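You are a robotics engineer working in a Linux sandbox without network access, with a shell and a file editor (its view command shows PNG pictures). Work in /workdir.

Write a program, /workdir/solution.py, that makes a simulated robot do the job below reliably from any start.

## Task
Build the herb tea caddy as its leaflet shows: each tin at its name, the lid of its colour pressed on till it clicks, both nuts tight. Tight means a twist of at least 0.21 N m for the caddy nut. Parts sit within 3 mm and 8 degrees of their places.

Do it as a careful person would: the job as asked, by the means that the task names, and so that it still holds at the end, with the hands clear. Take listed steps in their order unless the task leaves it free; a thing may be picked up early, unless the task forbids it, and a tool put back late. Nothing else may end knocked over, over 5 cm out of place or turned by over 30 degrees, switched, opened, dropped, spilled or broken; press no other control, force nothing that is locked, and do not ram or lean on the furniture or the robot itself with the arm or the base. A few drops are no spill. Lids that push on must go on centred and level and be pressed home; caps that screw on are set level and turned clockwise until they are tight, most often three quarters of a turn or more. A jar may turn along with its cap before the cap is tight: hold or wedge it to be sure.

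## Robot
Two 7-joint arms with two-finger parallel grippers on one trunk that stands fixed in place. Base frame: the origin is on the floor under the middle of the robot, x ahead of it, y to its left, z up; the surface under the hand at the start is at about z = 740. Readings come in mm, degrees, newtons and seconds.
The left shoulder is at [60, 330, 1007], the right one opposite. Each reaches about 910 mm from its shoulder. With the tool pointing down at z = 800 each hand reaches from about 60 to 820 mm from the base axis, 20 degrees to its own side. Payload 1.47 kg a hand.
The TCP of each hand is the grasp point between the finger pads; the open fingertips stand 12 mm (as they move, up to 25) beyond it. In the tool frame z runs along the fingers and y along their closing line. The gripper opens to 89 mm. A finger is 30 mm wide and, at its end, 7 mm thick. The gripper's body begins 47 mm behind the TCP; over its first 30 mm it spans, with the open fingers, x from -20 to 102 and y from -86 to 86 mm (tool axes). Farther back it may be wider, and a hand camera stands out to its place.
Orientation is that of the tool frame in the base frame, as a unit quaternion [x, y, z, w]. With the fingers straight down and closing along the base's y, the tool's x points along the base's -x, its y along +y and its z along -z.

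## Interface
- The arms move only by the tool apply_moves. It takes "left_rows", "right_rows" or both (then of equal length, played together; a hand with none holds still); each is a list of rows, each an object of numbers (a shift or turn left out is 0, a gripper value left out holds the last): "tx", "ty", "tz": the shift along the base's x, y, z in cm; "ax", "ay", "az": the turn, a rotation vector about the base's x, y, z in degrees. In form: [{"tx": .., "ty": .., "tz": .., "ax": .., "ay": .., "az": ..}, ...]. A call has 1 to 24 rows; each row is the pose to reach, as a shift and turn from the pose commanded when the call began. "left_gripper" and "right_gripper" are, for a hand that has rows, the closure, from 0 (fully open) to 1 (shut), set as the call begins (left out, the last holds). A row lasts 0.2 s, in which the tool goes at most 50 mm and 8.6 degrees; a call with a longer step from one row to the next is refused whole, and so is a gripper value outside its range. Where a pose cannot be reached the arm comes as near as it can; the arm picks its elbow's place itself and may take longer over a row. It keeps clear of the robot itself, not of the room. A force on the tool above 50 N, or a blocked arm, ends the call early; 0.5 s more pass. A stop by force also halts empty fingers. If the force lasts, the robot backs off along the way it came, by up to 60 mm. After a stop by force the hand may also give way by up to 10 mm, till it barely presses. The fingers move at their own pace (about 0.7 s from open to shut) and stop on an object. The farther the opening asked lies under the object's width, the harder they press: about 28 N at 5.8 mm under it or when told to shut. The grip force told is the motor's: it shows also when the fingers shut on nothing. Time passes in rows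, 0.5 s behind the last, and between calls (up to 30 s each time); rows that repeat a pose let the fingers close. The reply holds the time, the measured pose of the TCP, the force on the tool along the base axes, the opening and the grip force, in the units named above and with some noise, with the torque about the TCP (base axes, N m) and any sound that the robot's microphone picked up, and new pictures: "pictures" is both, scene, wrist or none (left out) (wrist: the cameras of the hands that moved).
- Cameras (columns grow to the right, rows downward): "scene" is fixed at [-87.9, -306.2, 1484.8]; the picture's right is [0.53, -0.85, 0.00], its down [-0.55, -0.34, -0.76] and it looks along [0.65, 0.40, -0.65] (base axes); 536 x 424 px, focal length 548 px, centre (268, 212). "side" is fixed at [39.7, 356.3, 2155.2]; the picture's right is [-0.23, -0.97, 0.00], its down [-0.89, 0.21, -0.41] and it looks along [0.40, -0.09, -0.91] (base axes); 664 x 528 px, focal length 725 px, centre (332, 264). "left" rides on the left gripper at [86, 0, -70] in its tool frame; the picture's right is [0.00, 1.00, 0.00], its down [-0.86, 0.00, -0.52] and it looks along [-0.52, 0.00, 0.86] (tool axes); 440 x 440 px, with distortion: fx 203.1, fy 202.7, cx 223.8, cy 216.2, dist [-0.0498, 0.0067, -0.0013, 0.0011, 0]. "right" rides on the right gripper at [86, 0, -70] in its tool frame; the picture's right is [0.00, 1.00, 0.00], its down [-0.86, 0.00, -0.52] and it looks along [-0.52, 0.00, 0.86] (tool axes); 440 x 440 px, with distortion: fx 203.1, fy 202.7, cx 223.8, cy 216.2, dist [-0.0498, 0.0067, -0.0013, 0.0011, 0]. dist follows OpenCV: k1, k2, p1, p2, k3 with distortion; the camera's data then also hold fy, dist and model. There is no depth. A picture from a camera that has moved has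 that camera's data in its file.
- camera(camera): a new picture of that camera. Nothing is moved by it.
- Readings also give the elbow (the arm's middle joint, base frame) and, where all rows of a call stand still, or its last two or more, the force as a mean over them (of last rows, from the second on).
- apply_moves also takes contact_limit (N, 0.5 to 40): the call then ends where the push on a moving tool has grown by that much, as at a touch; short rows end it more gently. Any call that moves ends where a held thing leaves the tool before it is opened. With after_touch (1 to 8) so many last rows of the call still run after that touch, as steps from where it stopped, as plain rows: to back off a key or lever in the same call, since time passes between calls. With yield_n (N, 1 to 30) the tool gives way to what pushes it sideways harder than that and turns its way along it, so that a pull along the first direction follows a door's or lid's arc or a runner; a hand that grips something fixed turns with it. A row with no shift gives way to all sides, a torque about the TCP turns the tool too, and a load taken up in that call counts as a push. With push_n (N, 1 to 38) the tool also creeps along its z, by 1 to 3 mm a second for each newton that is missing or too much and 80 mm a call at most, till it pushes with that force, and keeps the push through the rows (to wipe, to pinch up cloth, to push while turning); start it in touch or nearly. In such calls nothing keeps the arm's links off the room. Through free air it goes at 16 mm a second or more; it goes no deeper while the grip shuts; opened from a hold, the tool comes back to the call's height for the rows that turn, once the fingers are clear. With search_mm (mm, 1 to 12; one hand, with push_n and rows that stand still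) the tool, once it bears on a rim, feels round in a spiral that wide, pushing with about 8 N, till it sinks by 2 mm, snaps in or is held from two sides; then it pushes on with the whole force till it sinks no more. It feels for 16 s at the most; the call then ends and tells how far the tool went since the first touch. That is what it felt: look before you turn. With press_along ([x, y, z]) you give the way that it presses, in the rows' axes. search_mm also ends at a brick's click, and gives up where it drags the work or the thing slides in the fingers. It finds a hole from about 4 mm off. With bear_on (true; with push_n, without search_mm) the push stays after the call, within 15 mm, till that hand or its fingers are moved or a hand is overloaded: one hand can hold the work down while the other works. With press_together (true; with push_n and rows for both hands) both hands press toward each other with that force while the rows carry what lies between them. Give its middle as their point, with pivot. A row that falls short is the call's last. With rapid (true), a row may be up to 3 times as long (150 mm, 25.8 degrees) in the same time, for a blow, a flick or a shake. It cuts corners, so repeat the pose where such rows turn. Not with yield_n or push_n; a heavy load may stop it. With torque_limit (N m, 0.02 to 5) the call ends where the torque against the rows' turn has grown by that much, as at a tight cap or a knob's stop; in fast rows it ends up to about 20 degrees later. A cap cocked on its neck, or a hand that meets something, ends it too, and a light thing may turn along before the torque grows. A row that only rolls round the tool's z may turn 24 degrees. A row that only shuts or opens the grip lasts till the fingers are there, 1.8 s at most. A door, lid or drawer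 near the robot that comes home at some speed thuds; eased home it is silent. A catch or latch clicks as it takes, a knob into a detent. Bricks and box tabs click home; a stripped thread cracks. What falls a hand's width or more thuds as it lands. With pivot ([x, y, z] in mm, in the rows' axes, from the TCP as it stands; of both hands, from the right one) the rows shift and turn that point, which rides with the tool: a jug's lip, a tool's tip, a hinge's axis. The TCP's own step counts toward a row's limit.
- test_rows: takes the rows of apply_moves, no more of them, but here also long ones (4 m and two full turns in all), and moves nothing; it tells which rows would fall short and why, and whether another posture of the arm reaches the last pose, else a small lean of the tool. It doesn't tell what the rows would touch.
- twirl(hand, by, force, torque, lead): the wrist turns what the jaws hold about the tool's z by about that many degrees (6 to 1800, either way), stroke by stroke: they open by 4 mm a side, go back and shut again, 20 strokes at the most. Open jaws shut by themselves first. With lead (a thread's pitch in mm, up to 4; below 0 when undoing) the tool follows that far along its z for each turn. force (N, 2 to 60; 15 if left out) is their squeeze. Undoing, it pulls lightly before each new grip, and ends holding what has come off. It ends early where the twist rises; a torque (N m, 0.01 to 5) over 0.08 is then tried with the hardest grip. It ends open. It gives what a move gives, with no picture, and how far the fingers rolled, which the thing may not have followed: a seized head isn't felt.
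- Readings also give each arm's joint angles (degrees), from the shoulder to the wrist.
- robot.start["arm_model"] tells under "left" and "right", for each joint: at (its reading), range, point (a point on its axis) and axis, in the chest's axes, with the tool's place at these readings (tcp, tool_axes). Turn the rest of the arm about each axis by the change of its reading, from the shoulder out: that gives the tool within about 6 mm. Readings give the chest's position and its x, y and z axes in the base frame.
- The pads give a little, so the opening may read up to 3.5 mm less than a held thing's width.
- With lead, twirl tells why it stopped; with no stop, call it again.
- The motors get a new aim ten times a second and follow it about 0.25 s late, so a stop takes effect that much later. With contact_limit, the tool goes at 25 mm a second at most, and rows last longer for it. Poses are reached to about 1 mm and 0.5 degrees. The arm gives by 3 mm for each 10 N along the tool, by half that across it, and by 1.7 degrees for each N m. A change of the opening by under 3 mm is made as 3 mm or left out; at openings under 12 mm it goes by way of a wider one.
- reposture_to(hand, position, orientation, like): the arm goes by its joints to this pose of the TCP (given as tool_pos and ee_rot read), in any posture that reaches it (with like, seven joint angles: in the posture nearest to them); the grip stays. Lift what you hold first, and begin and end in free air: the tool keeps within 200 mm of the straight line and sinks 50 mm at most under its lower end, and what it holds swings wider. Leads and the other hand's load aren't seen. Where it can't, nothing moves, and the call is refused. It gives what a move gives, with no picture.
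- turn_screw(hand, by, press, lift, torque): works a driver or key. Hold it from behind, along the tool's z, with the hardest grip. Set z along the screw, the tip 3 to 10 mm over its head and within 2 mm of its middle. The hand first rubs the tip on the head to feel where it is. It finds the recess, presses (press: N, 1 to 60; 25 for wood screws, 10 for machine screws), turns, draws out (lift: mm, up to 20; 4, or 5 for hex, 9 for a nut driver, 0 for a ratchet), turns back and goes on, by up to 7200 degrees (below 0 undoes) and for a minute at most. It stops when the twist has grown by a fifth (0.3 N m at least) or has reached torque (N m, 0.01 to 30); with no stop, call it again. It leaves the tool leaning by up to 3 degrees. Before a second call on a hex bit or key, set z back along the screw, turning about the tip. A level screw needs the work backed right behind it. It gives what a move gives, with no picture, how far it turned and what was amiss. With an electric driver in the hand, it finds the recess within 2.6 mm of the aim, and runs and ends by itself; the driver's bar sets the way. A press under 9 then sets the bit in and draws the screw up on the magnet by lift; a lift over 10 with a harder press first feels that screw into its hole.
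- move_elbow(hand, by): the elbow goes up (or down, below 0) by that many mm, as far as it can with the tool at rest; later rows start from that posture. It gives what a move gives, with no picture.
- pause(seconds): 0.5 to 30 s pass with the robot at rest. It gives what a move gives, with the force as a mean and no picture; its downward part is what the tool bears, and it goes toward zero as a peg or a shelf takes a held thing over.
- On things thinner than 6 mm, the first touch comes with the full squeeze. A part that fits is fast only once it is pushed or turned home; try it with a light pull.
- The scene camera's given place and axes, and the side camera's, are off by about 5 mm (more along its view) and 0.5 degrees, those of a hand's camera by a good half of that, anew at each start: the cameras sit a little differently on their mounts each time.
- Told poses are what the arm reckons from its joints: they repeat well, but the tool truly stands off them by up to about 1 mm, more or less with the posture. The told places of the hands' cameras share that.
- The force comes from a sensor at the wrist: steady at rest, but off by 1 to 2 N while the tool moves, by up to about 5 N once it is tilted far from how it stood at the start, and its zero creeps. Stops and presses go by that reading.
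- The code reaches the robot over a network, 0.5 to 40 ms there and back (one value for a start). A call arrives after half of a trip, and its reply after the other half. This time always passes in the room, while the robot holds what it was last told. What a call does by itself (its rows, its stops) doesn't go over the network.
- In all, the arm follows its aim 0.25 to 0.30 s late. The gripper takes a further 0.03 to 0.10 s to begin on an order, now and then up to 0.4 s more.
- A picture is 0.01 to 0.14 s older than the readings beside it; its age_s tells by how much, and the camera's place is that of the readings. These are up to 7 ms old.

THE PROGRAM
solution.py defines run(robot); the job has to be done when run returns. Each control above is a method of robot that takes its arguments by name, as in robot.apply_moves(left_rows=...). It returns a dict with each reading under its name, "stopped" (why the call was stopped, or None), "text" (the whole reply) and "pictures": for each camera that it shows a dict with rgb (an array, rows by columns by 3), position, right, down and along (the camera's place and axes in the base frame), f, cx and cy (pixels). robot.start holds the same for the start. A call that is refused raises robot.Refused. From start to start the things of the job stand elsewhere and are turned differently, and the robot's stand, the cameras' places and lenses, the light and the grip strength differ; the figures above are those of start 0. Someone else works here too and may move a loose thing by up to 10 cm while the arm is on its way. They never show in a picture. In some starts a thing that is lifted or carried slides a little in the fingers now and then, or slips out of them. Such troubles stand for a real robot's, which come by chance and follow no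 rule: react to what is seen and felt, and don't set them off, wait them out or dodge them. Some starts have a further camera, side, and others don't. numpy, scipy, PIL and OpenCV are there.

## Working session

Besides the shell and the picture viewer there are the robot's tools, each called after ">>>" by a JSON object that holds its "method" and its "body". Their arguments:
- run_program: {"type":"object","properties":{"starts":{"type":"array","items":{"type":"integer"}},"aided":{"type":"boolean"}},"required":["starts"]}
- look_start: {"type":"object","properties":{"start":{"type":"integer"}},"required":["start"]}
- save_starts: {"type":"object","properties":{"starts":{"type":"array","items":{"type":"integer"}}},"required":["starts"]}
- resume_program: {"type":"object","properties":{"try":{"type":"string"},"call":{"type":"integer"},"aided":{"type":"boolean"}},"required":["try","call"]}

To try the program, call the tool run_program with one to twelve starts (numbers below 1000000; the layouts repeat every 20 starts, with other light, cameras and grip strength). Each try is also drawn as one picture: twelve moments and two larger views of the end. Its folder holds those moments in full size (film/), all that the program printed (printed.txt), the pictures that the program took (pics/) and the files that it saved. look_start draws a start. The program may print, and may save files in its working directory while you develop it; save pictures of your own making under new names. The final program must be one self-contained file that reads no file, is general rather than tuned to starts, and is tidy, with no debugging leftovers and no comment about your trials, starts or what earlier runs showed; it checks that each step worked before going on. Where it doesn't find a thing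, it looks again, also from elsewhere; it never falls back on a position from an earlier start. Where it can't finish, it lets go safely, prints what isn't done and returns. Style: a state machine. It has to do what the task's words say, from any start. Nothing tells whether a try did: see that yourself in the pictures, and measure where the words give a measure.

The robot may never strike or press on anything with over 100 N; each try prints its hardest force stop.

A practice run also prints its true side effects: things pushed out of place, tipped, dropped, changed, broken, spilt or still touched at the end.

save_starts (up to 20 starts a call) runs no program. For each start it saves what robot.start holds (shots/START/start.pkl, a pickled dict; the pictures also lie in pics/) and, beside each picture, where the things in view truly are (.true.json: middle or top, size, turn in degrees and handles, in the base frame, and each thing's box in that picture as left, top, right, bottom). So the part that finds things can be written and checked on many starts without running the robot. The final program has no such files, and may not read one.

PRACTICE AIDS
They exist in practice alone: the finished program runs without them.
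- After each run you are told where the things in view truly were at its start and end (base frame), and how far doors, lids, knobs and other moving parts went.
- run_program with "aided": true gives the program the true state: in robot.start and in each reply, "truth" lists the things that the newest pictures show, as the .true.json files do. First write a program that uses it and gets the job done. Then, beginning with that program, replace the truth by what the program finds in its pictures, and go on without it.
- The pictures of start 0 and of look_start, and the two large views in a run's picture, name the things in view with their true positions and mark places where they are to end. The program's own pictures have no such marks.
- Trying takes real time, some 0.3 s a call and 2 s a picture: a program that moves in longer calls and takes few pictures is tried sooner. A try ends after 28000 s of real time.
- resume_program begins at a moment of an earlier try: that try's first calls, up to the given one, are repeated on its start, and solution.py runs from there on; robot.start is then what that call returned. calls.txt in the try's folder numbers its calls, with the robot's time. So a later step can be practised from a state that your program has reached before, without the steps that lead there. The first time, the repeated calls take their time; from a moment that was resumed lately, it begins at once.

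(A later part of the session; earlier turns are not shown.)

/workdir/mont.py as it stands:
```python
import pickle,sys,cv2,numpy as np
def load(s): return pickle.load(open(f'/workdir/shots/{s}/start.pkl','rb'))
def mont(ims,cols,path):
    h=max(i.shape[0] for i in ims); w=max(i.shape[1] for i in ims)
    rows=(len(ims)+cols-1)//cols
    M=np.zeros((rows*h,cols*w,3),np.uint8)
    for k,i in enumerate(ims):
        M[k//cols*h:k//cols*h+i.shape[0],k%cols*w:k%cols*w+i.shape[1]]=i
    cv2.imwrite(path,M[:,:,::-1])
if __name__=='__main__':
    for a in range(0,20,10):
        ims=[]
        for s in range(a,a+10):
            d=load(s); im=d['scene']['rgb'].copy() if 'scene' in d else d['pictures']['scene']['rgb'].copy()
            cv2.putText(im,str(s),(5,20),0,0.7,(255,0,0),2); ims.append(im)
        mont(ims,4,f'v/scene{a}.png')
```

>>> {"method": "run_program", "body": {"starts": [140,141,142,143,144,145,146,147], "aided": true}}

```text
start 140: the program ran to its end; ended at 1401 s after 762 calls; force stops 0; side effects: none; picture: runs/040_start140/film.png
truly, at the start (base frame, mm): herb caddy box middle [554.0, 237.0, 774.0], turned 18.0 degrees; long divider middle [547.0, 522.0, 767.0], turned -89.0 degrees; cross divider middle [626.0, 595.0, 767.0], turned -89.0 degrees; cross divider middle [628.0, 451.0, 767.0], turned -89.0 degrees; chamomile tin middle [705.0, -182.0, 779.0], turned -90.0 degrees; mint tin middle [769.0, -91.0, 774.0], turned 3.0 degrees; horchata tin middle [695.0, -31.0, 779.0], turned 87.0 degrees; aniseed tin middle [620.0, -255.0, 770.0], turned -98.0 degrees; guayusa tin middle [623.0, -100.0, 779.0], turned -90.0 degrees; verbena tin middle [608.0, 13.0, 779.0], turned 14.0 degrees; caddy handle middle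 [751.0, 571.0, 786.0], turned -115.0 degrees; yellow tin lid middle [471.0, -244.0, 753.0], turned -107.0 degrees; green tin lid middle [465.0, -100.0, 756.0], turned -90.0 degrees; pink tin lid middle [465.0, -18.0, 756.0], turned -90.0 degrees; blue tin lid middle [543.0, -182.0, 756.0], turned -90.0 degrees; purple tin lid middle [543.0, -100.0, 756.0], turned -90.0 degrees
truly, at the end (base frame, mm): herb caddy box middle [553.0, 239.0, 774.0], turned 18.0 degrees; long divider middle [553.0, 239.0, 770.0], turned -162.0 degrees; cross divider middle [525.0, 229.0, 770.0], turned 108.0 degrees; cross divider middle [582.0, 248.0, 770.0], turned 108.0 degrees; chamomile tin middle [488.0, 248.0, 782.0], turned -39.0 degrees; mint tin middle [546.0, 267.0, 782.0], turned 92.0 degrees; horchata tin middle [602.0, 286.0, 782.0], turned 90.0 degrees; aniseed tin middle [508.0, 192.0, 782.0], turned -64.0 degrees; guayusa tin middle [563.0, 210.0, 782.0], turned -86.0 degrees; verbena tin middle [621.0, 228.0, 782.0], turned -27.0 degrees; caddy handle middle [553.0, 239.0, 831.0], turned -162.0 degrees; yellow tin lid middle [488.0, 248.0, 811.0], turned 19.0 degrees; green tin lid middle [546.0, 267.0, 811.0], turned -42.0 degrees; pink tin lid middle [602.0, 286.0, 811.0], turned -13.0 degrees; blue tin lid middle [508.0, 192.0, 811.0], turned 18.0 degrees; purple tin lid middle [563.0, 210.0, 811.0], turned -46.0 degrees
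                                                                                                                                                                                                                                                                                                                                                                                                                                                                                                                                                                                                                                                                                                                                                                                                                                                                                                                                                                                                                                                                                                                                                                                                                                                                                                                                                                                                                                                                                                                                                                                                                                                                                                                                                                                                                                                                                                                                                                                                                                                                                                                                                                                                                                                                                                                                    
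J [ 41.9  62.1  36.2 161.3  25.9  88.3 118.6] rss 395 MB
SUMMARY calls 762 pics 126 clock 1401 cpu 188 searches 2; skipped None; miss None; not done []; troubles ['blue tin/pick: it is not between the fingers', 'handle/lift: the handle left the fingers']

start 141: the program ran to its end; ended at 1327 s after 759 calls; force stops 0; side effects: none; picture: runs/040_start141/film.png
truly, at the start (base frame, mm): herb caddy box middle [559.0, 239.0, 774.0], turned -166.0 degrees; long divider middle [537.0, 510.0, 767.0], turned -88.0 degrees; cross divider middle [615.0, 585.0, 767.0], turned -88.0 degrees; cross divider middle [620.0, 441.0, 767.0], turned -88.0 degrees; chamomile tin middle [730.0, -195.0, 779.0], turned -49.0 degrees; mint tin middle [783.0, -93.0, 770.0], turned 167.0 degrees; horchata tin middle [688.0, -40.0, 779.0], turned -163.0 degrees; aniseed tin middle [642.0, -215.0, 779.0], turned -60.0 degrees; guayusa tin middle [623.0, -100.0, 779.0], turned -90.0 degrees; verbena tin middle [623.0, -18.0, 779.0], turned -90.0 degrees; caddy handle middle [702.0, 517.0, 790.0], turned -88.0 degrees; yellow tin lid middle [465.0, -243.0, 753.0], turned -74.0 degrees; green tin lid middle [465.0, -100.0, 756.0], turned -90.0 degrees; pink tin lid middle [465.0, -18.0, 756.0], turned -90.0 degrees; blue tin lid middle [544.0, -257.0, 747.0], turned 5.0 degrees; purple tin lid middle [543.0, -100.0, 756.0], turned -90.0 degrees
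truly, at the end (base frame, mm): herb caddy box middle [558.0, 241.0, 774.0], turned -166.0 degrees; long divider middle [558.0, 241.0, 770.0], turned -166.0 degrees; cross divider middle [529.0, 233.0, 770.0], turned 104.0 degrees; cross divider middle [588.0, 248.0, 770.0], turned 104.0 degrees; chamomile tin middle [623.0, 226.0, 782.0], turned 25.0 degrees; mint tin middle [566.0, 211.0, 782.0], turned -148.0 degrees; horchata tin middle [508.0, 197.0, 782.0], turned -89.0 degrees; aniseed tin middle [610.0, 284.0, 782.0], turned -34.0 degrees; guayusa tin middle [551.0, 270.0, 782.0], turned -91.0 degrees; verbena tin middle [493.0, 255.0, 782.0], turned -136.0 degrees; caddy handle middle [559.0, 241.0, 831.0], turned -166.0 degrees; yellow tin lid middle [623.0, 226.0, 811.0], turned 73.0 degrees; green tin lid middle [566.0, 211.0, 811.0], turned -46.0 degrees; pink tin lid middle [508.0, 197.0, 811.0], turned -136.0 degrees; blue tin lid middle [610.0, 284.0, 811.0], turned 125.0 degrees; purple tin lid middle [551.0, 270.0, 811.0], turned 13.0 degrees
                                                                                                                                                                                                                                                                                                                                                                                                                                                                                                                                                                                                                                                                                                                                                                                                                                                                                                                                                                                                                                                                                                                                                                                                                                                                                                                                                                       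                                                                                                                                                                                                                                                                                                                                                                                                                                                                                                                                                                                                                                                                                                                                                                                                                                                                                                                                                                                                                                                     
J [ 43.3  61.7  33.  161.7  22.7  87.9 118.1] rss 390 MB
SUMMARY calls 759 pics 123 clock 1328 cpu 148 searches 0; skipped None; miss None; not done []; troubles None

start 142: the program ran to its end; ended at 1486 s after 840 calls; force stops 0; side effects: none; picture: runs/040_start142/film.png
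truly, at the start (base frame, mm): herb caddy box middle [630.0, 116.0, 774.0], turned 15.0 degrees; long divider middle [590.0, 410.0, 767.0], turned -90.0 degrees; cross divider middle [670.0, 482.0, 767.0], turned -90.0 degrees; cross divider middle [670.0, 338.0, 767.0], turned -90.0 degrees; chamomile tin middle [779.0, -295.0, 779.0], turned 134.0 degrees; mint tin middle [816.0, -189.0, 774.0], turned -44.0 degrees; horchata tin middle [755.0, -118.0, 779.0], turned -90.0 degrees; aniseed tin middle [693.0, -305.0, 779.0], turned 36.0 degrees; guayusa tin middle [682.0, -225.0, 779.0], turned -144.0 degrees; verbena tin middle [673.0, -118.0, 779.0], turned -90.0 degrees; caddy handle middle [789.0, 494.0, 781.0], turned -48.0 degrees; yellow tin lid middle [468.0, -331.0, 752.0], turned 1.0 degrees; green tin lid middle [515.0, -200.0, 756.0], turned -90.0 degrees; pink tin lid middle [515.0, -118.0, 756.0], turned -90.0 degrees; blue tin lid middle [582.0, -336.0, 754.0], turned 85.0 degrees; purple tin lid middle [593.0, -200.0, 756.0], turned -90.0 degrees
truly, at the end (base frame, mm): herb caddy box middle [621.0, 117.0, 774.0], turned 21.0 degrees; long divider middle [622.0, 117.0, 770.0], turned -159.0 degrees; cross divider middle [650.0, 128.0, 770.0], turned 111.0 degrees; cross divider middle [594.0, 106.0, 770.0], turned 111.0 degrees; chamomile tin middle [556.0, 124.0, 782.0], turned -173.0 degrees; mint tin middle [610.0, 144.0, 782.0], turned 53.0 degrees; horchata tin middle [667.0, 166.0, 782.0], turned -38.0 degrees; aniseed tin middle [577.0, 66.0, 782.0], turned -18.0 degrees; guayusa tin middle [634.0, 87.0, 782.0], turned 147.0 degrees; verbena tin middle [688.0, 110.0, 782.0], turned -144.0 degrees; caddy handle middle [620.0, 116.0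, 831.0], turned 21.0 degrees; yellow tin lid middle [556.0, 124.0, 811.0], turned 143.0 degrees; green tin lid middle [610.0, 144.0, 811.0], turned -69.0 degrees; pink tin lid middle [667.0, 166.0, 811.0], turned -72.0 degrees; blue tin lid middle [577.0, 66.0, 811.0], turned 140.0 degrees; purple tin lid middle [634.0, 87.0, 811.0], turned 22.0 degrees
                                                                                                                                                                                                                                                                                                                                                                                                                                                                                                                                                                                                                                                                                                                                                                                                                                                                                                                                                                                                                                                                                                                                                                                                                                                                                                                                                                                                                                                                                                                                                                                                                                                                                                                                                                                                                                                                                                                                                                                                                                                                                                                           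                                                                                                                                                                                                                                          
J [ 73.5  69.7  41.5 161.8  32.   92.8 110. ] rss 392 MB
SUMMARY calls 840 pics 141 clock 1486 cpu 154 searches 0; skipped None; miss None; not done []; troubles ['green tin/set_down: something is in the way on the spot']

start 143: the program ran to its end; ended at 1301 s after 717 calls; force stops 0; side effects: none; picture: runs/040_start143/film.png
truly, at the start (base frame, mm): herb caddy box middle [557.0, 243.0, 774.0], turned 169.0 degrees; long divider middle [530.0, 509.0, 767.0], turned -91.0 degrees; cross divider middle [611.0, 580.0, 767.0], turned -91.0 degrees; cross divider middle [609.0, 436.0, 767.0], turned -91.0 degrees; chamomile tin middle [767.0, -189.0, 774.0], turned -6.0 degrees; mint tin middle [762.0, -97.0, 775.0], turned -127.0 degrees; horchata tin middle [728.0, 16.0, 779.0], turned 92.0 degrees; aniseed tin middle [623.0, -160.0, 779.0], turned 176.0 degrees; guayusa tin middle [623.0, -100.0, 779.0], turned -90.0 degrees; verbena tin middle [623.0, -18.0, 779.0], turned -90.0 degrees; caddy handle middle [722.0, 577.0, 781.0], turned 114.0 degrees; yellow tin lid middle [410.0, -223.0, 752.0], turned 58.0 degrees; green tin lid middle [465.0, -131.0, 756.0], turned 22.0 degrees; pink tin lid middle [465.0, -18.0, 756.0], turned -90.0 degrees; blue tin lid middle [546.0, -226.0, 756.0], turned 155.0 degrees; purple tin lid middle [543.0, -100.0, 756.0], turned -90.0 degrees
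truly, at the end (base frame, mm): herb caddy box middle [557.0, 245.0, 774.0], turned 169.0 degrees; long divider middle [557.0, 245.0, 770.0], turned 169.0 degrees; cross divider middle [528.0, 251.0, 770.0], turned -101.0 degrees; cross divider middle [587.0, 239.0, 770.0], turned -101.0 degrees; chamomile tin middle [610.0, 204.0, 782.0], turned 56.0 degrees; mint tin middle [552.0, 215.0, 782.0], turned -79.0 degrees; horchata tin middle [494.0, 227.0, 782.0], turned 156.0 degrees; aniseed tin middle [621.0, 263.0, 782.0], turned -180.0 degrees; guayusa tin middle [563.0, 274.0, 782.0], turned 5.0 degrees; verbena tin middle [503.0, 285.0, 782.0], turned 5.0 degrees; caddy handle middle [557.0, 245.0, 831.0], turned 169.0 degrees; yellow tin lid middle [610.0, 204.0, 811.0], turned 32.0 degrees; green tin lid middle [552.0, 215.0, 811.0], turned 25.0 degrees; pink tin lid middle [494.0, 227.0, 811.0], turned -146.0 degrees; blue tin lid middle [621.0, 263.0, 811.0], turned 129.0 degrees; purple tin lid middle [563.0, 274.0, 811.0], turned -86.0 degrees
                                                                                                                                                                                                                                                                                                                                                                                                                                                                                                                                                                                                                                                                                                                                                                                                                                                                                                                                                                                                                                                                                                                                                                                                                                                                                                                                                                             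                                                                                                                                                                                                                                                                                                                                                                                                                                                                                                                                                                                                                                                                                                                                                                                                                                                                                                                                                                                                                                               
J [ 63.3  64.6  30.5 162.3  22.7  88.2 118.5] rss 374 MB
SUMMARY calls 717 pics 117 clock 1301 cpu 144 searches 0; skipped None; miss None; not done []; troubles None

start 144: the program ran to its end; ended at 1343 s after 698 calls; force stops 0; side effects: none; picture: runs/040_start144/film.png
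truly, at the start (base frame, mm): herb caddy box middle [553.0, 211.0, 774.0], turned 171.0 degrees; long divider middle [539.0, 565.0, 767.0], turned -92.0 degrees; cross divider middle [621.0, 634.0, 767.0], turned -92.0 degrees; cross divider middle [617.0, 490.0, 767.0], turned -92.0 degrees; chamomile tin middle [705.0, -132.0, 779.0], turned -90.0 degrees; mint tin middle [779.0, -67.0, 770.0], turned -38.0 degrees; horchata tin middle [705.0, 32.0, 779.0], turned -90.0 degrees; aniseed tin middle [623.0, -132.0, 779.0], turned -90.0 degrees; guayusa tin middle [623.0, -50.0, 779.0], turned -90.0 degrees; verbena tin middle [627.0, 55.0, 779.0], turned 92.0 degrees; caddy handle middle [713.0, 624.0, 786.0], turned -75.0 degrees; yellow tin lid middle [421.0, -200.0, 751.0], turned -127.0 degrees; green tin lid middle [465.0, -50.0, 756.0], turned -90.0 degrees; pink tin lid middle [465.0, 32.0, 756.0], turned -90.0 degrees; blue tin lid middle [545.0, -165.0, 756.0], turned -143.0 degrees; purple tin lid middle [545.0, -75.0, 756.0], turned -24.0 degrees
truly, at the end (base frame, mm): herb caddy box middle [553.0, 214.0, 774.0], turned 172.0 degrees; long divider middle [553.0, 214.0, 770.0], turned 172.0 degrees; cross divider middle [523.0, 218.0, 770.0], turned 82.0 degrees; cross divider middle [583.0, 210.0, 770.0], turned 82.0 degrees; chamomile tin middle [608.0, 175.0, 782.0], turned -84.0 degrees; mint tin middle [550.0, 184.0, 782.0], turned -16.0 degrees; horchata tin middle [490.0, 193.0, 782.0], turned -23.0 degrees; aniseed tin middle [618.0, 235.0, 782.0], turned -9.0 degrees; guayusa tin middle [558.0, 244.0, 782.0], turned -113.0 degrees; verbena tin middle [497.0, 253.0, 782.0], turned -172.0 degrees; caddy handle middle [554.0, 214.0, 831.0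], turned 172.0 degrees; yellow tin lid middle [608.0, 175.0, 811.0], turned -29.0 degrees; green tin lid middle [550.0, 184.0, 811.0], turned -99.0 degrees; pink tin lid middle [490.0, 193.0, 811.0], turned -144.0 degrees; blue tin lid middle [618.0, 235.0, 811.0], turned -77.0 degrees; purple tin lid middle [558.0, 244.0, 811.0], turned -2.0 degrees
                                                                                                                                                                                                                                                                                                                                                                                                                                                                                                                                                                                                                                                                                                                                                                                                                                                                                                                                                                                                                                                                                                                                                                                                                                                                                                                                                                                                                                                                                                                                                                                                                                                                                                                                                                                                                                                                                                                                                                                                                                                                                                                              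                                                                                                                                                                                                                                                                                              
J [ 45.2  73.9  32.2 162.1  28.9  88.3 119. ] rss 373 MB
SUMMARY calls 698 pics 106 clock 1343 cpu 150 searches 0; skipped None; miss None; not done []; troubles None

start 145: the program ran to its end; ended at 581 s after 232 calls; force stops 0; side effects: none; picture: runs/040_start145/film.png
truly, at the start (base frame, mm): herb caddy box middle [575.0, 186.0, 774.0], turned 153.0 degrees; long divider middle [533.0, 510.0, 767.0], turned -90.0 degrees; cross divider middle [613.0, 581.0, 767.0], turned -90.0 degrees; cross divider middle [612.0, 437.0, 767.0], turned -90.0 degrees; chamomile tin middle [786.0, -178.0, 763.0], turned -84.0 degrees; mint tin middle [737.0, -103.0, 779.0], turned -134.0 degrees; horchata tin middle [705.0, -18.0, 779.0], turned -90.0 degrees; aniseed tin middle [623.0, -213.0, 779.0], turned -91.0 degrees; guayusa tin middle [623.0, -100.0, 779.0], turned -90.0 degrees; verbena tin middle [638.0, -5.0, 779.0], turned -60.0 degrees; caddy handle middle [698.0, 509.0, 790.0], turned -90.0 degrees; yellow tin lid middle [425.0, -243.0, 752.0], turned -64.0 degrees; green tin lid middle [465.0, -100.0, 756.0], turned -90.0 degrees; pink tin lid middle [465.0, -18.0, 756.0], turned -90.0 degrees; blue tin lid middle [553.0, -218.0, 756.0], turned -104.0 degrees; purple tin lid middle [543.0, -100.0, 756.0], turned -90.0 degrees
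truly, at the end (base frame, mm): herb caddy box middle [575.0, 186.0, 774.0], turned 153.0 degrees; long divider middle [575.0, 186.0, 770.0], turned 153.0 degrees; cross divider middle [602.0, 173.0, 770.0], turned -117.0 degrees; cross divider middle [548.0, 199.0, 770.0], turned -117.0 degrees; chamomile tin middle [702.0, 287.0, 770.0], turned 6.0 degrees; mint tin middle [844.0, -101.0, 763.0], turned -90.0 degrees; horchata tin middle [508.0, 186.0, 782.0], turned -57.0 degrees; aniseed tin middle [623.0, -213.0, 779.0], turned -91.0 degrees; guayusa tin middle [623.0, -100.0, 779.0], turned -90.0 degrees; verbena tin middle [638.0, -5.0, 779.0], turned -60.0 degrees; caddy handle middle [698.0, 509.0, 790.0], turned -90.0 degrees; yellow tin lid middle [425.0, -243.0, 752.0], turned -64.0 degrees; green tin lid middle [465.0, -100.0, 756.0], turned -90.0 degrees; pink tin lid middle [465.0, -18.0, 756.0], turned -90.0 degrees; blue tin lid middle [553.0, -218.0, 756.0], turned -104.0 degrees; purple tin lid middle [543.0, -100.0, 756.0], turned -90.0 degrees
                                                                                                                                                                                                                                                                                                                                                                                                                                                                                                                                                                                                                                                                                                                                                                                                                                                                                                                                                                                                                                                                                                                                                                                                                                                                                                                                                                   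                                                                                                                                                                                                                                                                                                                                                                                                                                                                                                                                                                       
J [173.9  58.8 149.3 161.3  98.8  93.6 144.1] rss 399 MB
SUMMARY calls 232 pics 64 clock 581 cpu 259 searches 8; skipped None; miss None; not done ['green tin', 'yellow tin', 'orange tin']; troubles ['green tin/aim: the green tin left the fingers', 'green tin/locate: there is no way to take it', 'green tin/locate: there is no way to take it', 'green tin/locate: there is no way to take it', 'green tin/locate: there is no way to take it', 'green tin/locate: there is no way to take it', 'green tin/locate: there is no way to take it', 'green tin/locate: there is no way to take it', 'green tin/locate: there is no way to take it']

start 146: the program ran to its end; ended at 1318 s after 734 calls; force stops 0; side effects: none; picture: runs/040_start146/film.png
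truly, at the start (base frame, mm): herb caddy box middle [612.0, 166.0, 774.0], turned -15.0 degrees; long divider middle [590.0, 510.0, 767.0], turned -90.0 degrees; cross divider middle [670.0, 582.0, 767.0], turned -90.0 degrees; cross divider middle [670.0, 438.0, 767.0], turned -90.0 degrees; chamomile tin middle [830.0, -181.0, 770.0], turned -95.0 degrees; mint tin middle [834.0, -60.0, 770.0], turned 107.0 degrees; horchata tin middle [755.0, -18.0, 779.0], turned -90.0 degrees; aniseed tin middle [667.0, -270.0, 763.0], turned -179.0 degrees; guayusa tin middle [663.0, -111.0, 779.0], turned -135.0 degrees; verbena tin middle [685.0, -3.0, 779.0], turned 96.0 degrees; caddy handle middle [755.0, 587.0, 786.0], turned -70.0 degrees; yellow tin lid middle [515.0, -182.0, 756.0], turned -90.0 degrees; green tin lid middle [515.0, -100.0, 756.0], turned -90.0 degrees; pink tin lid middle [515.0, -18.0, 756.0], turned -90.0 degrees; blue tin lid middle [593.0, -182.0, 756.0], turned -90.0 degrees; purple tin lid middle [593.0, -100.0, 756.0], turned -90.0 degrees
truly, at the end (base frame, mm): herb caddy box middle [611.0, 167.0, 774.0], turned -15.0 degrees; long divider middle [612.0, 166.0, 770.0], turned 165.0 degrees; cross divider middle [641.0, 159.0, 770.0], turned 75.0 degrees; cross divider middle [583.0, 174.0, 770.0], turned 75.0 degrees; chamomile tin middle [561.0, 212.0, 782.0], turned 11.0 degrees; mint tin middle [620.0, 195.0, 782.0], turned 167.0 degrees; horchata tin middle [678.0, 179.0, 782.0], turned -90.0 degrees; aniseed tin middle [547.0, 153.0, 782.0], turned 19.0 degrees; guayusa tin middle [605.0, 138.0, 782.0], turned -75.0 degrees; verbena tin middle [663.0, 122.0, 782.0], turned 171.0 degrees; caddy handle middle [612.0, 167.0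, 831.0], turned -15.0 degrees; yellow tin lid middle [561.0, 212.0, 811.0], turned -164.0 degrees; green tin lid middle [620.0, 195.0, 811.0], turned -106.0 degrees; pink tin lid middle [678.0, 179.0, 811.0], turned -60.0 degrees; blue tin lid middle [547.0, 153.0, 811.0], turned -4.0 degrees; purple tin lid middle [605.0, 138.0, 811.0], turned -30.0 degrees
                                                                                                                                                                                                                                                                                                                                                                                                                                                                                                                                                                                                                                                                                                                                                                                                                                                                                                                                                                                                                                                                                                                                                                                                                                                                                                                                                                                                                                                                                                                                                                                                                                                                                                                                                                                                                                                                                                                                                                                                                                                                                                                      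                                                                                                                                                                                                                                                          
J [171.6  68.6 147.7 161.8 153.7  94.5 147.6] rss 398 MB
SUMMARY calls 734 pics 120 clock 1318 cpu 166 searches 1; skipped None; miss None; not done []; troubles ['blue lid/lift: the blue lid left the fingers']

start 147: the program ran to its end; ended at 1284 s after 713 calls; force stops 0; side effects: none; picture: runs/040_start147/film.png
truly, at the start (base frame, mm): herb caddy box middle [623.0, 293.0, 774.0], turned -89.0 degrees; long divider middle [586.0, 608.0, 767.0], turned -92.0 degrees; cross divider middle [669.0, 677.0, 767.0], turned -92.0 degrees; cross divider middle [663.0, 533.0, 767.0], turned -92.0 degrees; chamomile tin middle [757.0, -92.0, 779.0], turned 96.0 degrees; mint tin middle [818.0, 4.0, 770.0], turned 64.0 degrees; horchata tin middle [775.0, 100.0, 779.0], turned -81.0 degrees; aniseed tin middle [673.0, -82.0, 779.0], turned -90.0 degrees; guayusa tin middle [673.0, 0.0, 779.0], turned -90.0 degrees; verbena tin middle [695.0, 80.0, 779.0], turned 166.0 degrees; caddy handle middle [716.0, 630.0, 790.0], turned 94.0 degrees; yellow tin lid middle [509.0, -71.0, 756.0], turned 160.0 degrees; green tin lid middle [515.0, 0.0, 756.0], turned -90.0 degrees; pink tin lid middle [515.0, 82.0, 756.0], turned -90.0 degrees; blue tin lid middle [551.0, -164.0, 747.0], turned 97.0 degrees; purple tin lid middle [593.0, 0.0, 756.0], turned -90.0 degrees
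truly, at the end (base frame, mm): herb caddy box middle [621.0, 292.0, 774.0], turned -89.0 degrees; long divider middle [621.0, 292.0, 770.0], turned 91.0 degrees; cross divider middle [622.0, 262.0, 770.0], turned -179.0 degrees; cross divider middle [620.0, 322.0, 770.0], turned -179.0 degrees; chamomile tin middle [651.0, 353.0, 782.0], turned -143.0 degrees; mint tin middle [651.0, 293.0, 782.0], turned 21.0 degrees; horchata tin middle [652.0, 233.0, 782.0], turned -45.0 degrees; aniseed tin middle [590.0, 352.0, 782.0], turned -107.0 degrees; guayusa tin middle [591.0, 292.0, 782.0], turned -104.0 degrees; verbena tin middle [593.0, 232.0, 782.0], turned -178.0 degrees; caddy handle middle [621.0, 292.0, 831.0], turned -89.0 degrees; yellow tin lid middle [651.0, 353.0, 811.0], turned 176.0 degrees; green tin lid middle [651.0, 293.0, 811.0], turned -134.0 degrees; pink tin lid middle [652.0, 233.0, 811.0], turned -134.0 degrees; blue tin lid middle [590.0, 352.0, 811.0], turned -142.0 degrees; purple tin lid middle [591.0, 292.0, 811.0], turned 120.0 degrees
                                                                                                                                                                                                                                                                                                                                                                                                                                                                                                                                                                                                                                                                                                                                                                                                                                                                                                                                                                                                                                                                                                                                                                                                                                                                                                                                                                   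                                                                                                                                                                                                                                                                                                                                                                                                                                                                                                                                                                                                                                                                                                                                                                                                                                                                                                                                                                                                         
J [ 59.8  74.1  59.9 159.4  67.2  88.8 127.2] rss 383 MB
SUMMARY calls 713 pics 121 clock 1284 cpu 172 searches 1; skipped None; miss None; not done []; troubles ['orange tin/lift: the orange tin left the fingers']
```

```bash
cd /workdir; cat dev/chk.py | head -30; W=190 ./lg 040_start145 'TROUBLE the green tin left' 45; 
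```

```text
"""python dev/chk.py  <<< lines: tag bx by yaw | yellow green pink blue purple orange (x y each) | handle x y"""
import sys, math, numpy as np
C=[(-60,30),(0,30),(60,30),(-60,-30),(0,-30),(60,-30)]
for l in sys.stdin:
    w=l.replace('|',' ').replace(',',' ').split()
    if not w: continue
    v=list(map(float,w[1:])); b=np.array(v[:2]); a=math.radians(v[2]); R=np.array([[math.cos(a),-math.sin(a)],[math.sin(a),math.cos(a)]])
    d=[np.linalg.norm(np.array(v[3+2*i:5+2*i])-b-R@C[i]) for i in range(6)]
    print(w[0],' '.join('%.1f'%x for x in d),'handle %.1f'%np.linalg.norm(np.array(v[15:17])-b) if len(v)>15 else '')
!!TROUBLE the green tin left the fingers
green tin: the green tin left the fingers
RECOVER: green tin  (t 258)
#132 r n2  -> [680.7 -68.4 891.9|20.0/8.1] F[0.0, 0.1, -0.3] T0.01 g0.0/23 
SEARCH: green tin  (t 259)
#133 r n17 {gr0.0} -> [684.0 -117.9 959.9|-86.9/0.2] F[0.2, 0.4, -0.3] T0.01 g88.8/0 
#135 r n17 {gr0.0} -> [701.1 -59.5 965.3|23.1/8.1] F[0.2, -0.1, -0.4] T0.01 g88.8/0 
#137 r n17 {gr0.0} -> [647.1 -30.7 960.3|132.6/0.1] F[0.4, 0.2, 0.0] T0.01 g88.8/0 
refit box v35(3) ok e0.96 c0.80 d[ 0.   0.4 -0. ] r[0.  0.  0.1] -> [575.2 186.0 789.7|153.3/0.0]
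true box d[ 0.2 -0.   0.7] yaw0.3
find green tin e0.79 c0.93 [875.3 -101.3 762.3|83.6/90.0] 4s
LOCATE: green tin  (t 271)
plan green tin NONE
plan yellow tin right tool [768.0 -179.9 777.6|6.4/8.7] tw174 slack33 pitch98 gap66 spot None 0.0s
MAKE_ROOM: green tin  (t 271)
plan yellow tin right tool [768.0 -179.9 777.6|6.4/8.7] tw174 slack33 pitch98 gap66 spot None 0.0s
LOCATE: yellow tin  (t 271)
plan yellow tin right tool [768.0 -179.9 777.6|6.4/8.7] tw174 slack33 pitch98 gap66 spot None 0.0s
#139 r n7 {gr0.0} -> [769.1 -181.8 883.0|96.2/8.2] F[0.4, -0.3, -0.1] T0.02 g88.8/0 
#141 r n16 {gr0.26} -> [757.0 -180.9 846.7|6.6/8.6] F[0.3, 0.1, 0.1] T0.00 g66.0/0 
refit yellow tin v37(16) ok e0.51 c0.97 d[ 0.3 -0.2 -0.3] r[ 0.  -0.3 -0.1] -> [816.0 -174.8 764.8|7.3/89.0]
true yellow tin d[ 0.2 -0.   1.3] tilt-1(90) yaw0.0 
refit yellow tin v37(1) ok e0.57 c0.98 d[-0.2 -0.1 -0. ] r[-0. -0.  0.] -> [815.8 -174.9 764.0|7.3/89.0]
true yellow tin d[-0.  -0.2  0.5] tilt-1(90) yaw0.0 
flip? yellow tin as is e0.67 c0.95 flipped e0.50 c0.46 
PICK: yellow tin  (t 281)
#143 r n4  -> [761.8 -181.2 815.5|6.0/9.0] F[0.4, 0.2, 0.0] T0.01 g66.0/0 
#144 r n11 {cl4} -> [767.7 -180.2 777.2|6.0/9.0] F[0.1, 0.0, -0.5] T0.02 g66.0/0 
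refit yellow tin v38(17) ok e0.51 c0.97 d[ 0.5 -0.1  0.4] r[ 0.  -0.3 -0. ] -> [816.3 -175.0 764.4|7.0/88.7]
true yellow tin d[ 0.5 -0.2  0.7] tilt-1(90) yaw0.0 
refit yellow tin v38(1) ok e0.52 c0.95 d[-0.4 -0.1 -0. ] r[-0.  -0.   0.2] -> [815.9 -175.1 764.3|7.0/88.7]
true yellow tin d[ 0.1 -0.4  0.7] tilt-1(90) yaw0.0 
#146 r n2 {gr1.0} -> [767.6 -180.1 776.8|6.6/9.1] F[0.1, 0.1, -0.2] T0.01 g45.1/28 
LIFT: yellow tin  (t 287)
#147 r n2  -> [767.7 -180.0 780.7|6.6/9.0] F[0.3, -0.2, -0.8] T0.01 g45.1/28 
#148 r n7  -> [768.1 -179.8 846.5|6.6/9.0] F[0.2, -0.4, -0.6] T0.02 g45.1/28 
CARRY: yellow tin  (t 290)
HOLD_OUT: yellow tin  (t 290)
refit yellow tin v39(1) ok e0.51 c0.84 d[-0.1  0.   0.1] r[ 0.   0.1 -0. ] -> [816.2 -174.3 833.5|-170.9/88.6]
true yellow tin d[ 0.4 -0.7 -0.2] tilt-1(90) yaw0.0 
#150 r n20  -> [569.1 -44.8 861.5|116.8/53.7] F[0.1, 0.1, -0.3] T0.01 g45.1/28 
LOCATE: yellow tin  (t 295)
plan yellow tin left tool [558.6 3.8 882.9|-12.2/53.8] tw186 slack259 pitch0 gap66 spot None 0.0s
#151 l n0 {'hand': 'left', 'by': 300} -> [300.1 519.8 1059.8|38.5/0.0] F[0.2, 0.1, 0.4] T-0.01 g88.3/0 left hand out of reach, approached as far as the arm can: row 1
#152 l n0 {'hand': 'left', 'position': [580.1, 330.0, 1006.9], 'like': [0, 20, 0, 95, 0, 65, 0], 'orientation': [1.0, -6.123233995736766e-17, 0.0, 0.0]} -> [579.3 330.7 1007.1|0.1/0.2] F[0.1
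```

View /workdir/runs/040_start145/film.png

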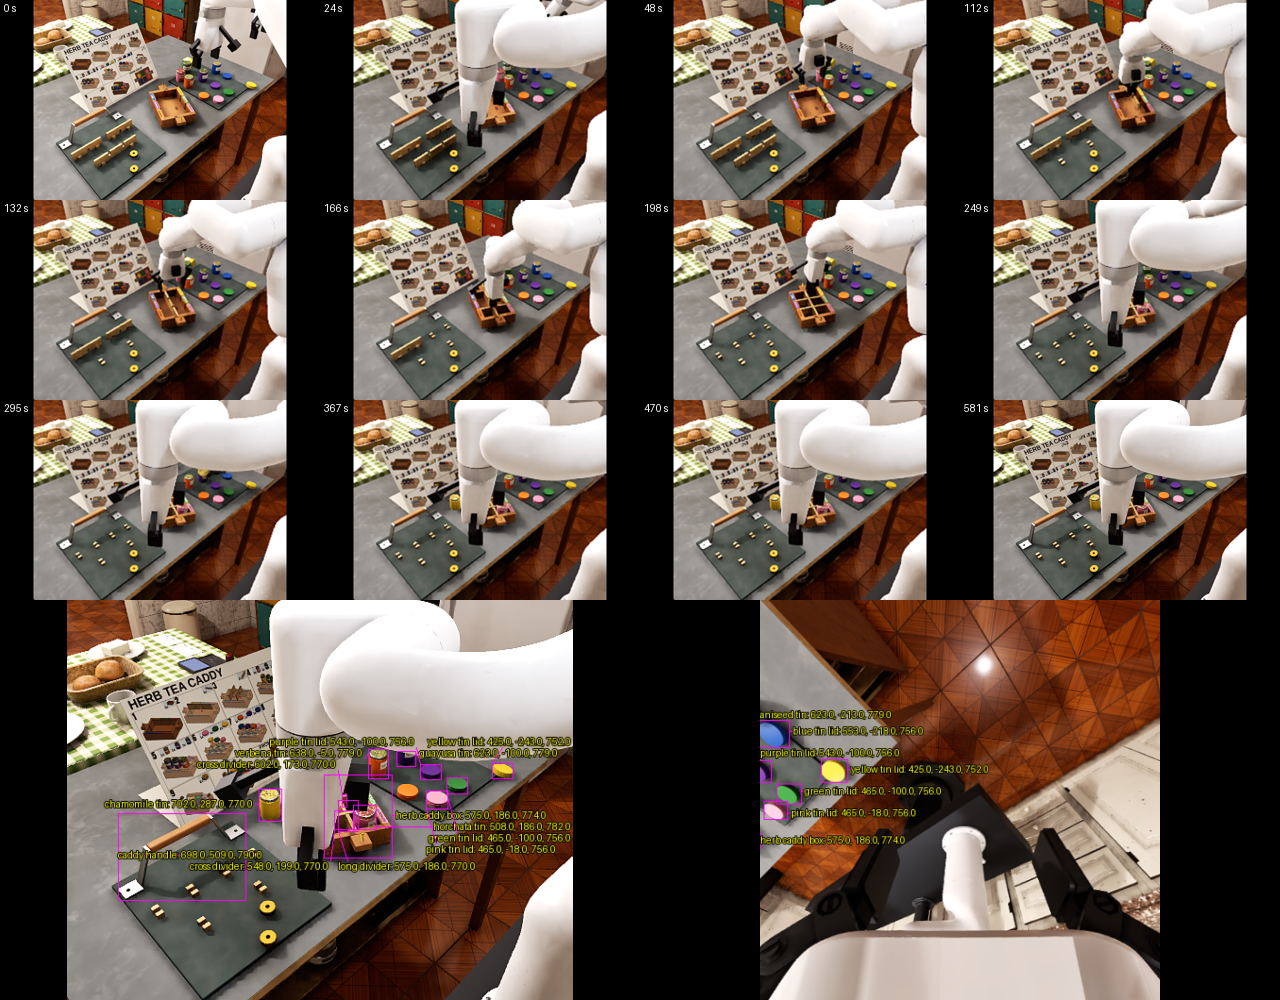

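```bash
cd /workdir; cat dev/f1.py; cat dev/off.py; ls dev; W=190 ./lg 040_start142 'something is in the way' 3; grep -n "green tin" runs/040_start142/printed.txt | cut -c1-200 | head -40
```

```text
exec(open('/workdir/dev/off.py').read())
def fake_arm(name,cam):
    a=Arm.__new__(Arm); a.name,a.side=name,1 if name=='left' else -1; a.shoulder=np.array([60,330*a.side,1007.]); a.held=None; a.camera=cam; return a
def setup(run,pic):
    L=Log(run); sc=L.scene(pic=pic); first=L.scene(tag='survey')
    sc.stands=[Thing("stands", stands_shape(p.shape.solids[0].half[0]), p.pose) for p in first.parts[:3]]
    return L,sc,Planner(sc,fake_arm('left',L.cams['left']),fake_arm('right',L.cams['right']))
def show(pl,part):
    t=time.time(); p=pl.plan(part); tool=part.pose@p.grip
    print('plan',p.arm.name,ps(tool),'grip',ps(p.grip),'w',p.grip.width,'gap',p.gap,'cost %.0f'%p.cost,'spot',ps(p.spot),'%.1fs'%(time.time()-t)); return p
def chain(pl,part):
    p=show(pl,part); a=p.arm; hold=centred(part,p.grip.inverse())
    if hold.z[2]>-0.5:
        t=time.time(); a.held,a.hold,a.width=part,hold,p.grip.width
        g=pl.meeting(a,part); part.pose=g@hold; print(' give',g.p,'z',g.z*10,'x',g.x*10,'tw %.0f'%a.twist(g),'%.1fs'%(time.time()-t))
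        pl.scene.hands=[hand(g,a.width)]; q=show(pl,part); T=part.pose@q.grip; print(' take z',T.z*10,'x',T.x*10,'tw %.0f'%q.arm.twist(T))
        a.held=None; pl.scene.hands=[]
        if q.arm is pl.helper: t=time.time(); c,s=pl.spot(q.arm,part,centred(part,q.grip.inverse())); print(' spot',c,ps(s),'%.1fs'%(time.time()-t))
if 0:
  for run,pic,name,ids in (('029_start60',19,'long divider',(17,18,19)),('029_start62',91,'purple tin',(89,90,91)),('029_start62',36,'pink tin',(34,35,36))):
    L,sc,pl=setup(run,pic); part=[p for p in sc.parts if p.name==name][0]; c=part.middle; part.pose=None; part.troubles=1
    V=[L.view(i) for i in ids]; t=time.time()
    sc.find(part,V,(c[:2]-230,c[:2]+230),True); print(name,ps(part.pose),part.middle,'%.2f %.2f'%evidence(part,V,sc.others(part)),'%.1fs'%(time.time()-t),true_of(V[-1],name,c))
    sc.settle(part); print(' settled',part.middle)
    chain(pl,part)
import pickle,sys,time,glob,numpy as np
sys.path.insert(0,'/workdir')
from mont import mont
for f in sorted(glob.glob('/workdir/src/p[1-5]_*.py')): exec(compile(open(f).read(),f,'exec'))
np.set_printoptions(suppress=True,precision=1,linewidth=170)
TRUTH=pickle.load(open('/workdir/truth.pkl','rb'))
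NAMES={'herb caddy box':'box','long divider':'long divider','cross divider':'cross divider','chamomile tin':'yellow tin','mint tin':'green tin','horchata tin':'pink tin','aniseed tin':'blue tin','guayusa tin':'purple tin','verbena tin':'orange tin','caddy handle':'handle'}
def myname(n): return NAMES.get(n,n.replace('tin lid','lid'))
def loadviews(run):
    S=pickle.load(open(f'/workdir/runs/{run}/shots.pkl','rb')); cams={}; V=[]
    for p in S:
        if 'tool' not in p: continue
        T=Pose(*p['tool'])
        if p['cam'] not in cams: cams[p['cam']]=Camera(p,T); cams[p['cam']].take_balance([q['rgb'] for q in S if q['cam']==p['cam']]); cams[p['cam']].name=p['cam']
        v=View(cams[p['cam']],p,p['gap']); v.tag=p['tag']; V.append(v)
    return V,cams
def overlay(v,things,sc=2,others=None,fingers=False):
    im=cv2.resize(v.rgb,None,fx=sc,fy=sc,interpolation=cv2.INTER_CUBIC)
    for t in things:
        m=visible_marks(t,v,[o for o in (things if others is None else others) if o is not t])
        for u in (v.project(m[:,:3])+.5)*sc-.5: cv2.circle(im,(int(u[0]*16),int(u[1]*16)),14,(255,0,0),-1,cv2.LINE_AA,4)
    if fingers:
        c=cv2.resize(v.open_pixels([]),None,fx=sc,fy=sc); im[(c>.3)&(c<.7)]=(0,255,255)
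    return im
def shape_of(n):
    k=n.split()
    if k[-1]=='lid': return lid_shape(k[0])
    if k[-1]=='tin': return tin_shape(k[0])
    return dict(box=box_shape,leaflet=leaflet_shape,handle=handle_shape,nut=nut_shape,long=lambda:divider_shape(89.5,(-30,30)),cross=lambda:divider_shape(59.5,()),mat=lambda:mat_shape(160,139))[k[0]]()
def found(s): return [Thing(n,shape_of(n),Pose(p,R)) for n,p,R in pickle.load(open(f'/workdir/dev/found{s}.pkl','rb'))]
def survey(s): return loadviews(glob.glob(f'/workdir/runs/01[67]_start{s}')[0].split('/')[-1])
def crop(v,things,p,size=300,sc=4,others=None):
    u=v.project(np.array([p],float))[0]; M=np.array([[sc,0,size/2-sc*u[0]],[0,sc,size/2-sc*u[1]]])
    im=cv2.warpAffine(v.rgb,M,(size,size),flags=cv2.INTER_CUBIC)
    for t in things:
        m=visible_marks(t,v,[o for o in (things if others is None else others) if o is not t])
        for w in v.project(m[:,:3])@M[:,:2].T+M[:,2]: cv2.circle(im,(int(w[0]*16),int(w[1]*16)),16,(255,0,0),-1,cv2.LINE_AA,4)
    return im
class Log:
    def __init__(s,run):
        run=glob.glob(f'/workdir/runs/{run}*')[0]; s.run=run; s.start=int(run.split('start')[-1])
        s.L=pickle.load(open(run+'/log.pkl','rb')); s.snaps=[e for e in s.L if e['kind']=='snap']; s.refits=[e for e in s.L if e['kind']=='refit']
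        s.cams={}
        st=pickle.load(open('/workdir/shots/0/start.pkl','rb'))
        for n,c in s.snaps[-1]['cams'].items():
            cam=Camera(dict(st['pictures'][n],f=c['focal'][0],fy=c['focal'][1],cx=c['centre'][0],cy=c['centre'][1],dist=c['dist']),Pose())
            cam.mount,cam.balance,cam.name=Pose(*c['mount']),c['balance'],n; s.cams[n]=cam
        s.raw={e['index']:e for e in s.L if e['kind']=='view'}; s.V={}
    def view(s,i):
        if i not in s.V:
            e=s.raw[i]; cam=s.cams[e['arm']]; P=Pose(*e['tool'])
            if 'offset' in e: P=P@Pose(e['offset']).inverse()@Pose(s.snaps[-1]['cams'][e['arm']]['offset'])
            s.V[i]=View(cam,cv2.imdecode(e['rgb'],1),P,gripper_solids(e["gap"])[:-2]); s.V[i].index=i; s.V[i].gap=e['gap']; s.V[i].truth=e.get('truth')
        return s.V[i]
    def survey(s):
        n=[e for e in s.snaps if e['tag']=='survey'][0]['pics']
        return [s.view(i) for i in sorted(s.raw) if i<=n]
    def scene(s,pic=None,tag=None,last=True):
        E=[e for e in s.snaps if (pic is None or e['pics']==pic) and (tag is None or e['tag']==tag)]
        e=E[-1 if last else 0]; sc=Scene(); mats=list(sc.mats)
        for n,p,R in e['things']:
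            t=mats.pop(0) if n=='mat' else [t for t in (sc.box,sc.leaflet,*sc.parts) if t.name==n][0]
            t.pose=Pose(p,R)
        return sc
def ps(P): return '[%.1f %.1f %.1f|%.0f/%.0f]' % (*P.p, heading(P.x), angle(P.z, UP)) if P else None
def true_of(v,name,near):
    n=name.replace('first ','').replace('second ',''); E=[e for e in (v['truth'] if isinstance(v,dict) else v.truth) or [] if myname(e['name'])==n]
    return min(E,key=lambda e:norm(e['centre']-near)) if E else None
R22=['022_start%d'%s for s in (42,45,49,53,54,57)]
all1.pkl
all10.pkl
all13.pkl
all16.pkl
all18.pkl
all19.pkl
all2.pkl
all3.pkl
all5.pkl
all6.pkl
all8.pkl
all9.pkl
chk.py
e1.py
e10.py
e11.py
e2.py
e3.py
e4.py
e5.py
e6.py
e7.py
e8.py
e9.py
f1.py
f2.py
f3.py
fing.py
found1.pkl
found10.pkl
found13.pkl
found16.pkl
found18.pkl
found19.pkl
found2.pkl
found3.pkl
found5.pkl
found6.pkl
found8.pkl
found9.pkl
h1.py
h2.py
h3.py
inhand.py
ins.py
m1.py
m2.py
m3.py
m4.py
m5.py
m6.py
m7.py
m8.py
n1.py
n2.py
off.py
pairs.py
raw.py
res.py
s1.py
shim.py
show.py
src_022
src_029
src_035
src_040
sub.py
t1.py
t2.py
t3.py
times.py
x1.py
x2.py
x3.py
x4.py
x5.py
xarm.py
xlib.py
!!TROUBLE something is in the way on the spot
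green tin: something is in the way on the spot
RECOVER: green tin  (t 328)
44:    find green tin e0.82 c0.84 [823.8 -189.5 805.0|-1.5/14.3] 3s
277:  LOCATE: green tin  (call 149, pic 36, clock 295, cpu 122)
278:    plan green tin right tool [812.3 -189.4 792.3|-1.1/17.8] tw168 slack24 pitch32 gap66 spot [597.0 -33.0 800.0|-150.0/0.0] 0.5s
284:    refit green tin v38(16) ok e0.28 c1.00 d[-0.7 -0.5 -0.1] r[ 0.5  0.3 -0.1] -> [823.1 -190.0 804.9|-1.5/14.6]
285:        true green tin d[-0.5 -0.9  1.8] tilt-0(15) yaw0.0 
286:    refit green tin v38(1) ok e0.47 c1.00 d[-0.3  0.2 -0. ] r[-0.7 -0.   0.2] -> [822.8 -189.8 803.9|-1.5/14.6]
287:        true green tin d[-0.7 -1.1  0.8] tilt-0(15) yaw0.0 
288:  PICK: green tin  (call 156, pic 38, clock 310, cpu 122)
291:    refit green tin v39(17) ok e0.56 c0.93 d[0.4 0.2 0.9] r[ 0.3  1.1 -0.1] -> [823.2 -189.6 804.8|-1.5/15.6]
292:        true green tin d[-0.8 -0.8  1.9] tilt1(15) yaw0.0 
293:    refit green tin v39(1) ok e0.68 c0.87 d[0. 0. 0.] r[0. 0. 0.] -> [823.2 -189.6 804.0|-1.5/15.6]
294:        true green tin d[-0.8 -0.8  1.1] tilt1(15) yaw0.0 
296:  LIFT: green tin  (call 160, pic 39, clock 317, cpu 123)
299:  CARRY: green tin  (call 162, pic 39, clock 320, cpu 123)
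300:  AIM: green tin  (call 162, pic 39, clock 320, cpu 123)
302:    refit green tin v40(1) ok e0.28 c0.57 d[0. 0. 0.] r[0. 0. 0.] -> [596.9 -32.1 869.6|-149.9/0.2]
303:        true green tin d[-5.1 -2.2 14.6] tilt-4(4) yaw0.0 MISS
304:  SET_DOWN: green tin  (call 164, pic 40, clock 323, cpu 123)
310:green tin: something is in the way on the spot
311:  RECOVER: green tin  (call 168, pic 40, clock 328, cpu 123)
313:  CARRY: green tin  (call 169, pic 40, clock 329, cpu 123)
314:  SET_ASIDE: green tin  (call 169, pic 40, clock 329, cpu 123)
315:  AIM: green tin  (call 169, pic 40, clock 329, cpu 123)
317:    refit green tin v41(1) ok e0.47 c0.37 d[-3.3 -0.1  8.8] r[0.  1.1 0. ] -> [499.1 -21.9 861.1|-150.0/1.1]
318:        true green tin d[-2.3 -1.6  6.1] tilt-3(4) yaw0.0 MISS
320:    refit green tin v42(1) ok e0.64 c0.36 d[-5.  -0.1  8. ] r[0. 0. 0.] -> [496.8 -22.9 860.5|-150.0/0.3]
321:        true green tin d[-2.1 -1.8 -3.5] tilt-4(4) yaw0.0 MISS
323:    refit green tin v43(1) ok e0.60 c0.37 d[-3.1  0.   5.2] r[-0.   1.8 -0. ] -> [496.9 -23.0 864.0|-150.1/1.7]
324:        true green tin d[ -2.4  -0.6 -10. ] tilt-2(4) yaw0.0 MISS
326:    refit green tin v44(1) ok e0.62 c0.40 d[-0.1  0.  -0.2] r[-0.   0.2 -0. ] -> [496.9 -23.3 869.8|-150.0/0.4]
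327:        true green tin d[-2.  -1.1 -9.2] tilt-5(5) yaw0.0 MISS
328:  SET_DOWN: green tin  (call 177, pic 44, clock 337, cpu 123)
333:    refit green tin v45(1) ok e0.45 c0.96 d[ 0.8  0.  -0. ] r[-0.  0.  0.] -> [497.8 -23.0 800.0|-150.0/0.0]
334:        true green tin d[-1.2 -0.  -0. ] tilt0(0) yaw0.0 
335:  CHOOSE: green tin  (call 182, pic 45, clock 346, cpu 124)
336:  LOCATE: green tin  (call 182, pic 45, clock 346, cpu 124)
337:    plan green tin left tool [497.8 -23.0 804.2|-45.0/0.0] tw174 slack156 pitch0 gap66 spot None 0.1s
342:    refit green tin v46(1) ok e0.82 c0.80 d[ 1.   1.2 -0. ] r[-0. -0.  0.] -> [498.7 -21.8 800.0|-150.0/0.0]
343:        true green tin d[-0.3  1.2 -0. ] tilt0(0) yaw0.0 
344:  PICK: green tin  (call 187, pic 46, clock 356, cpu 124)
```

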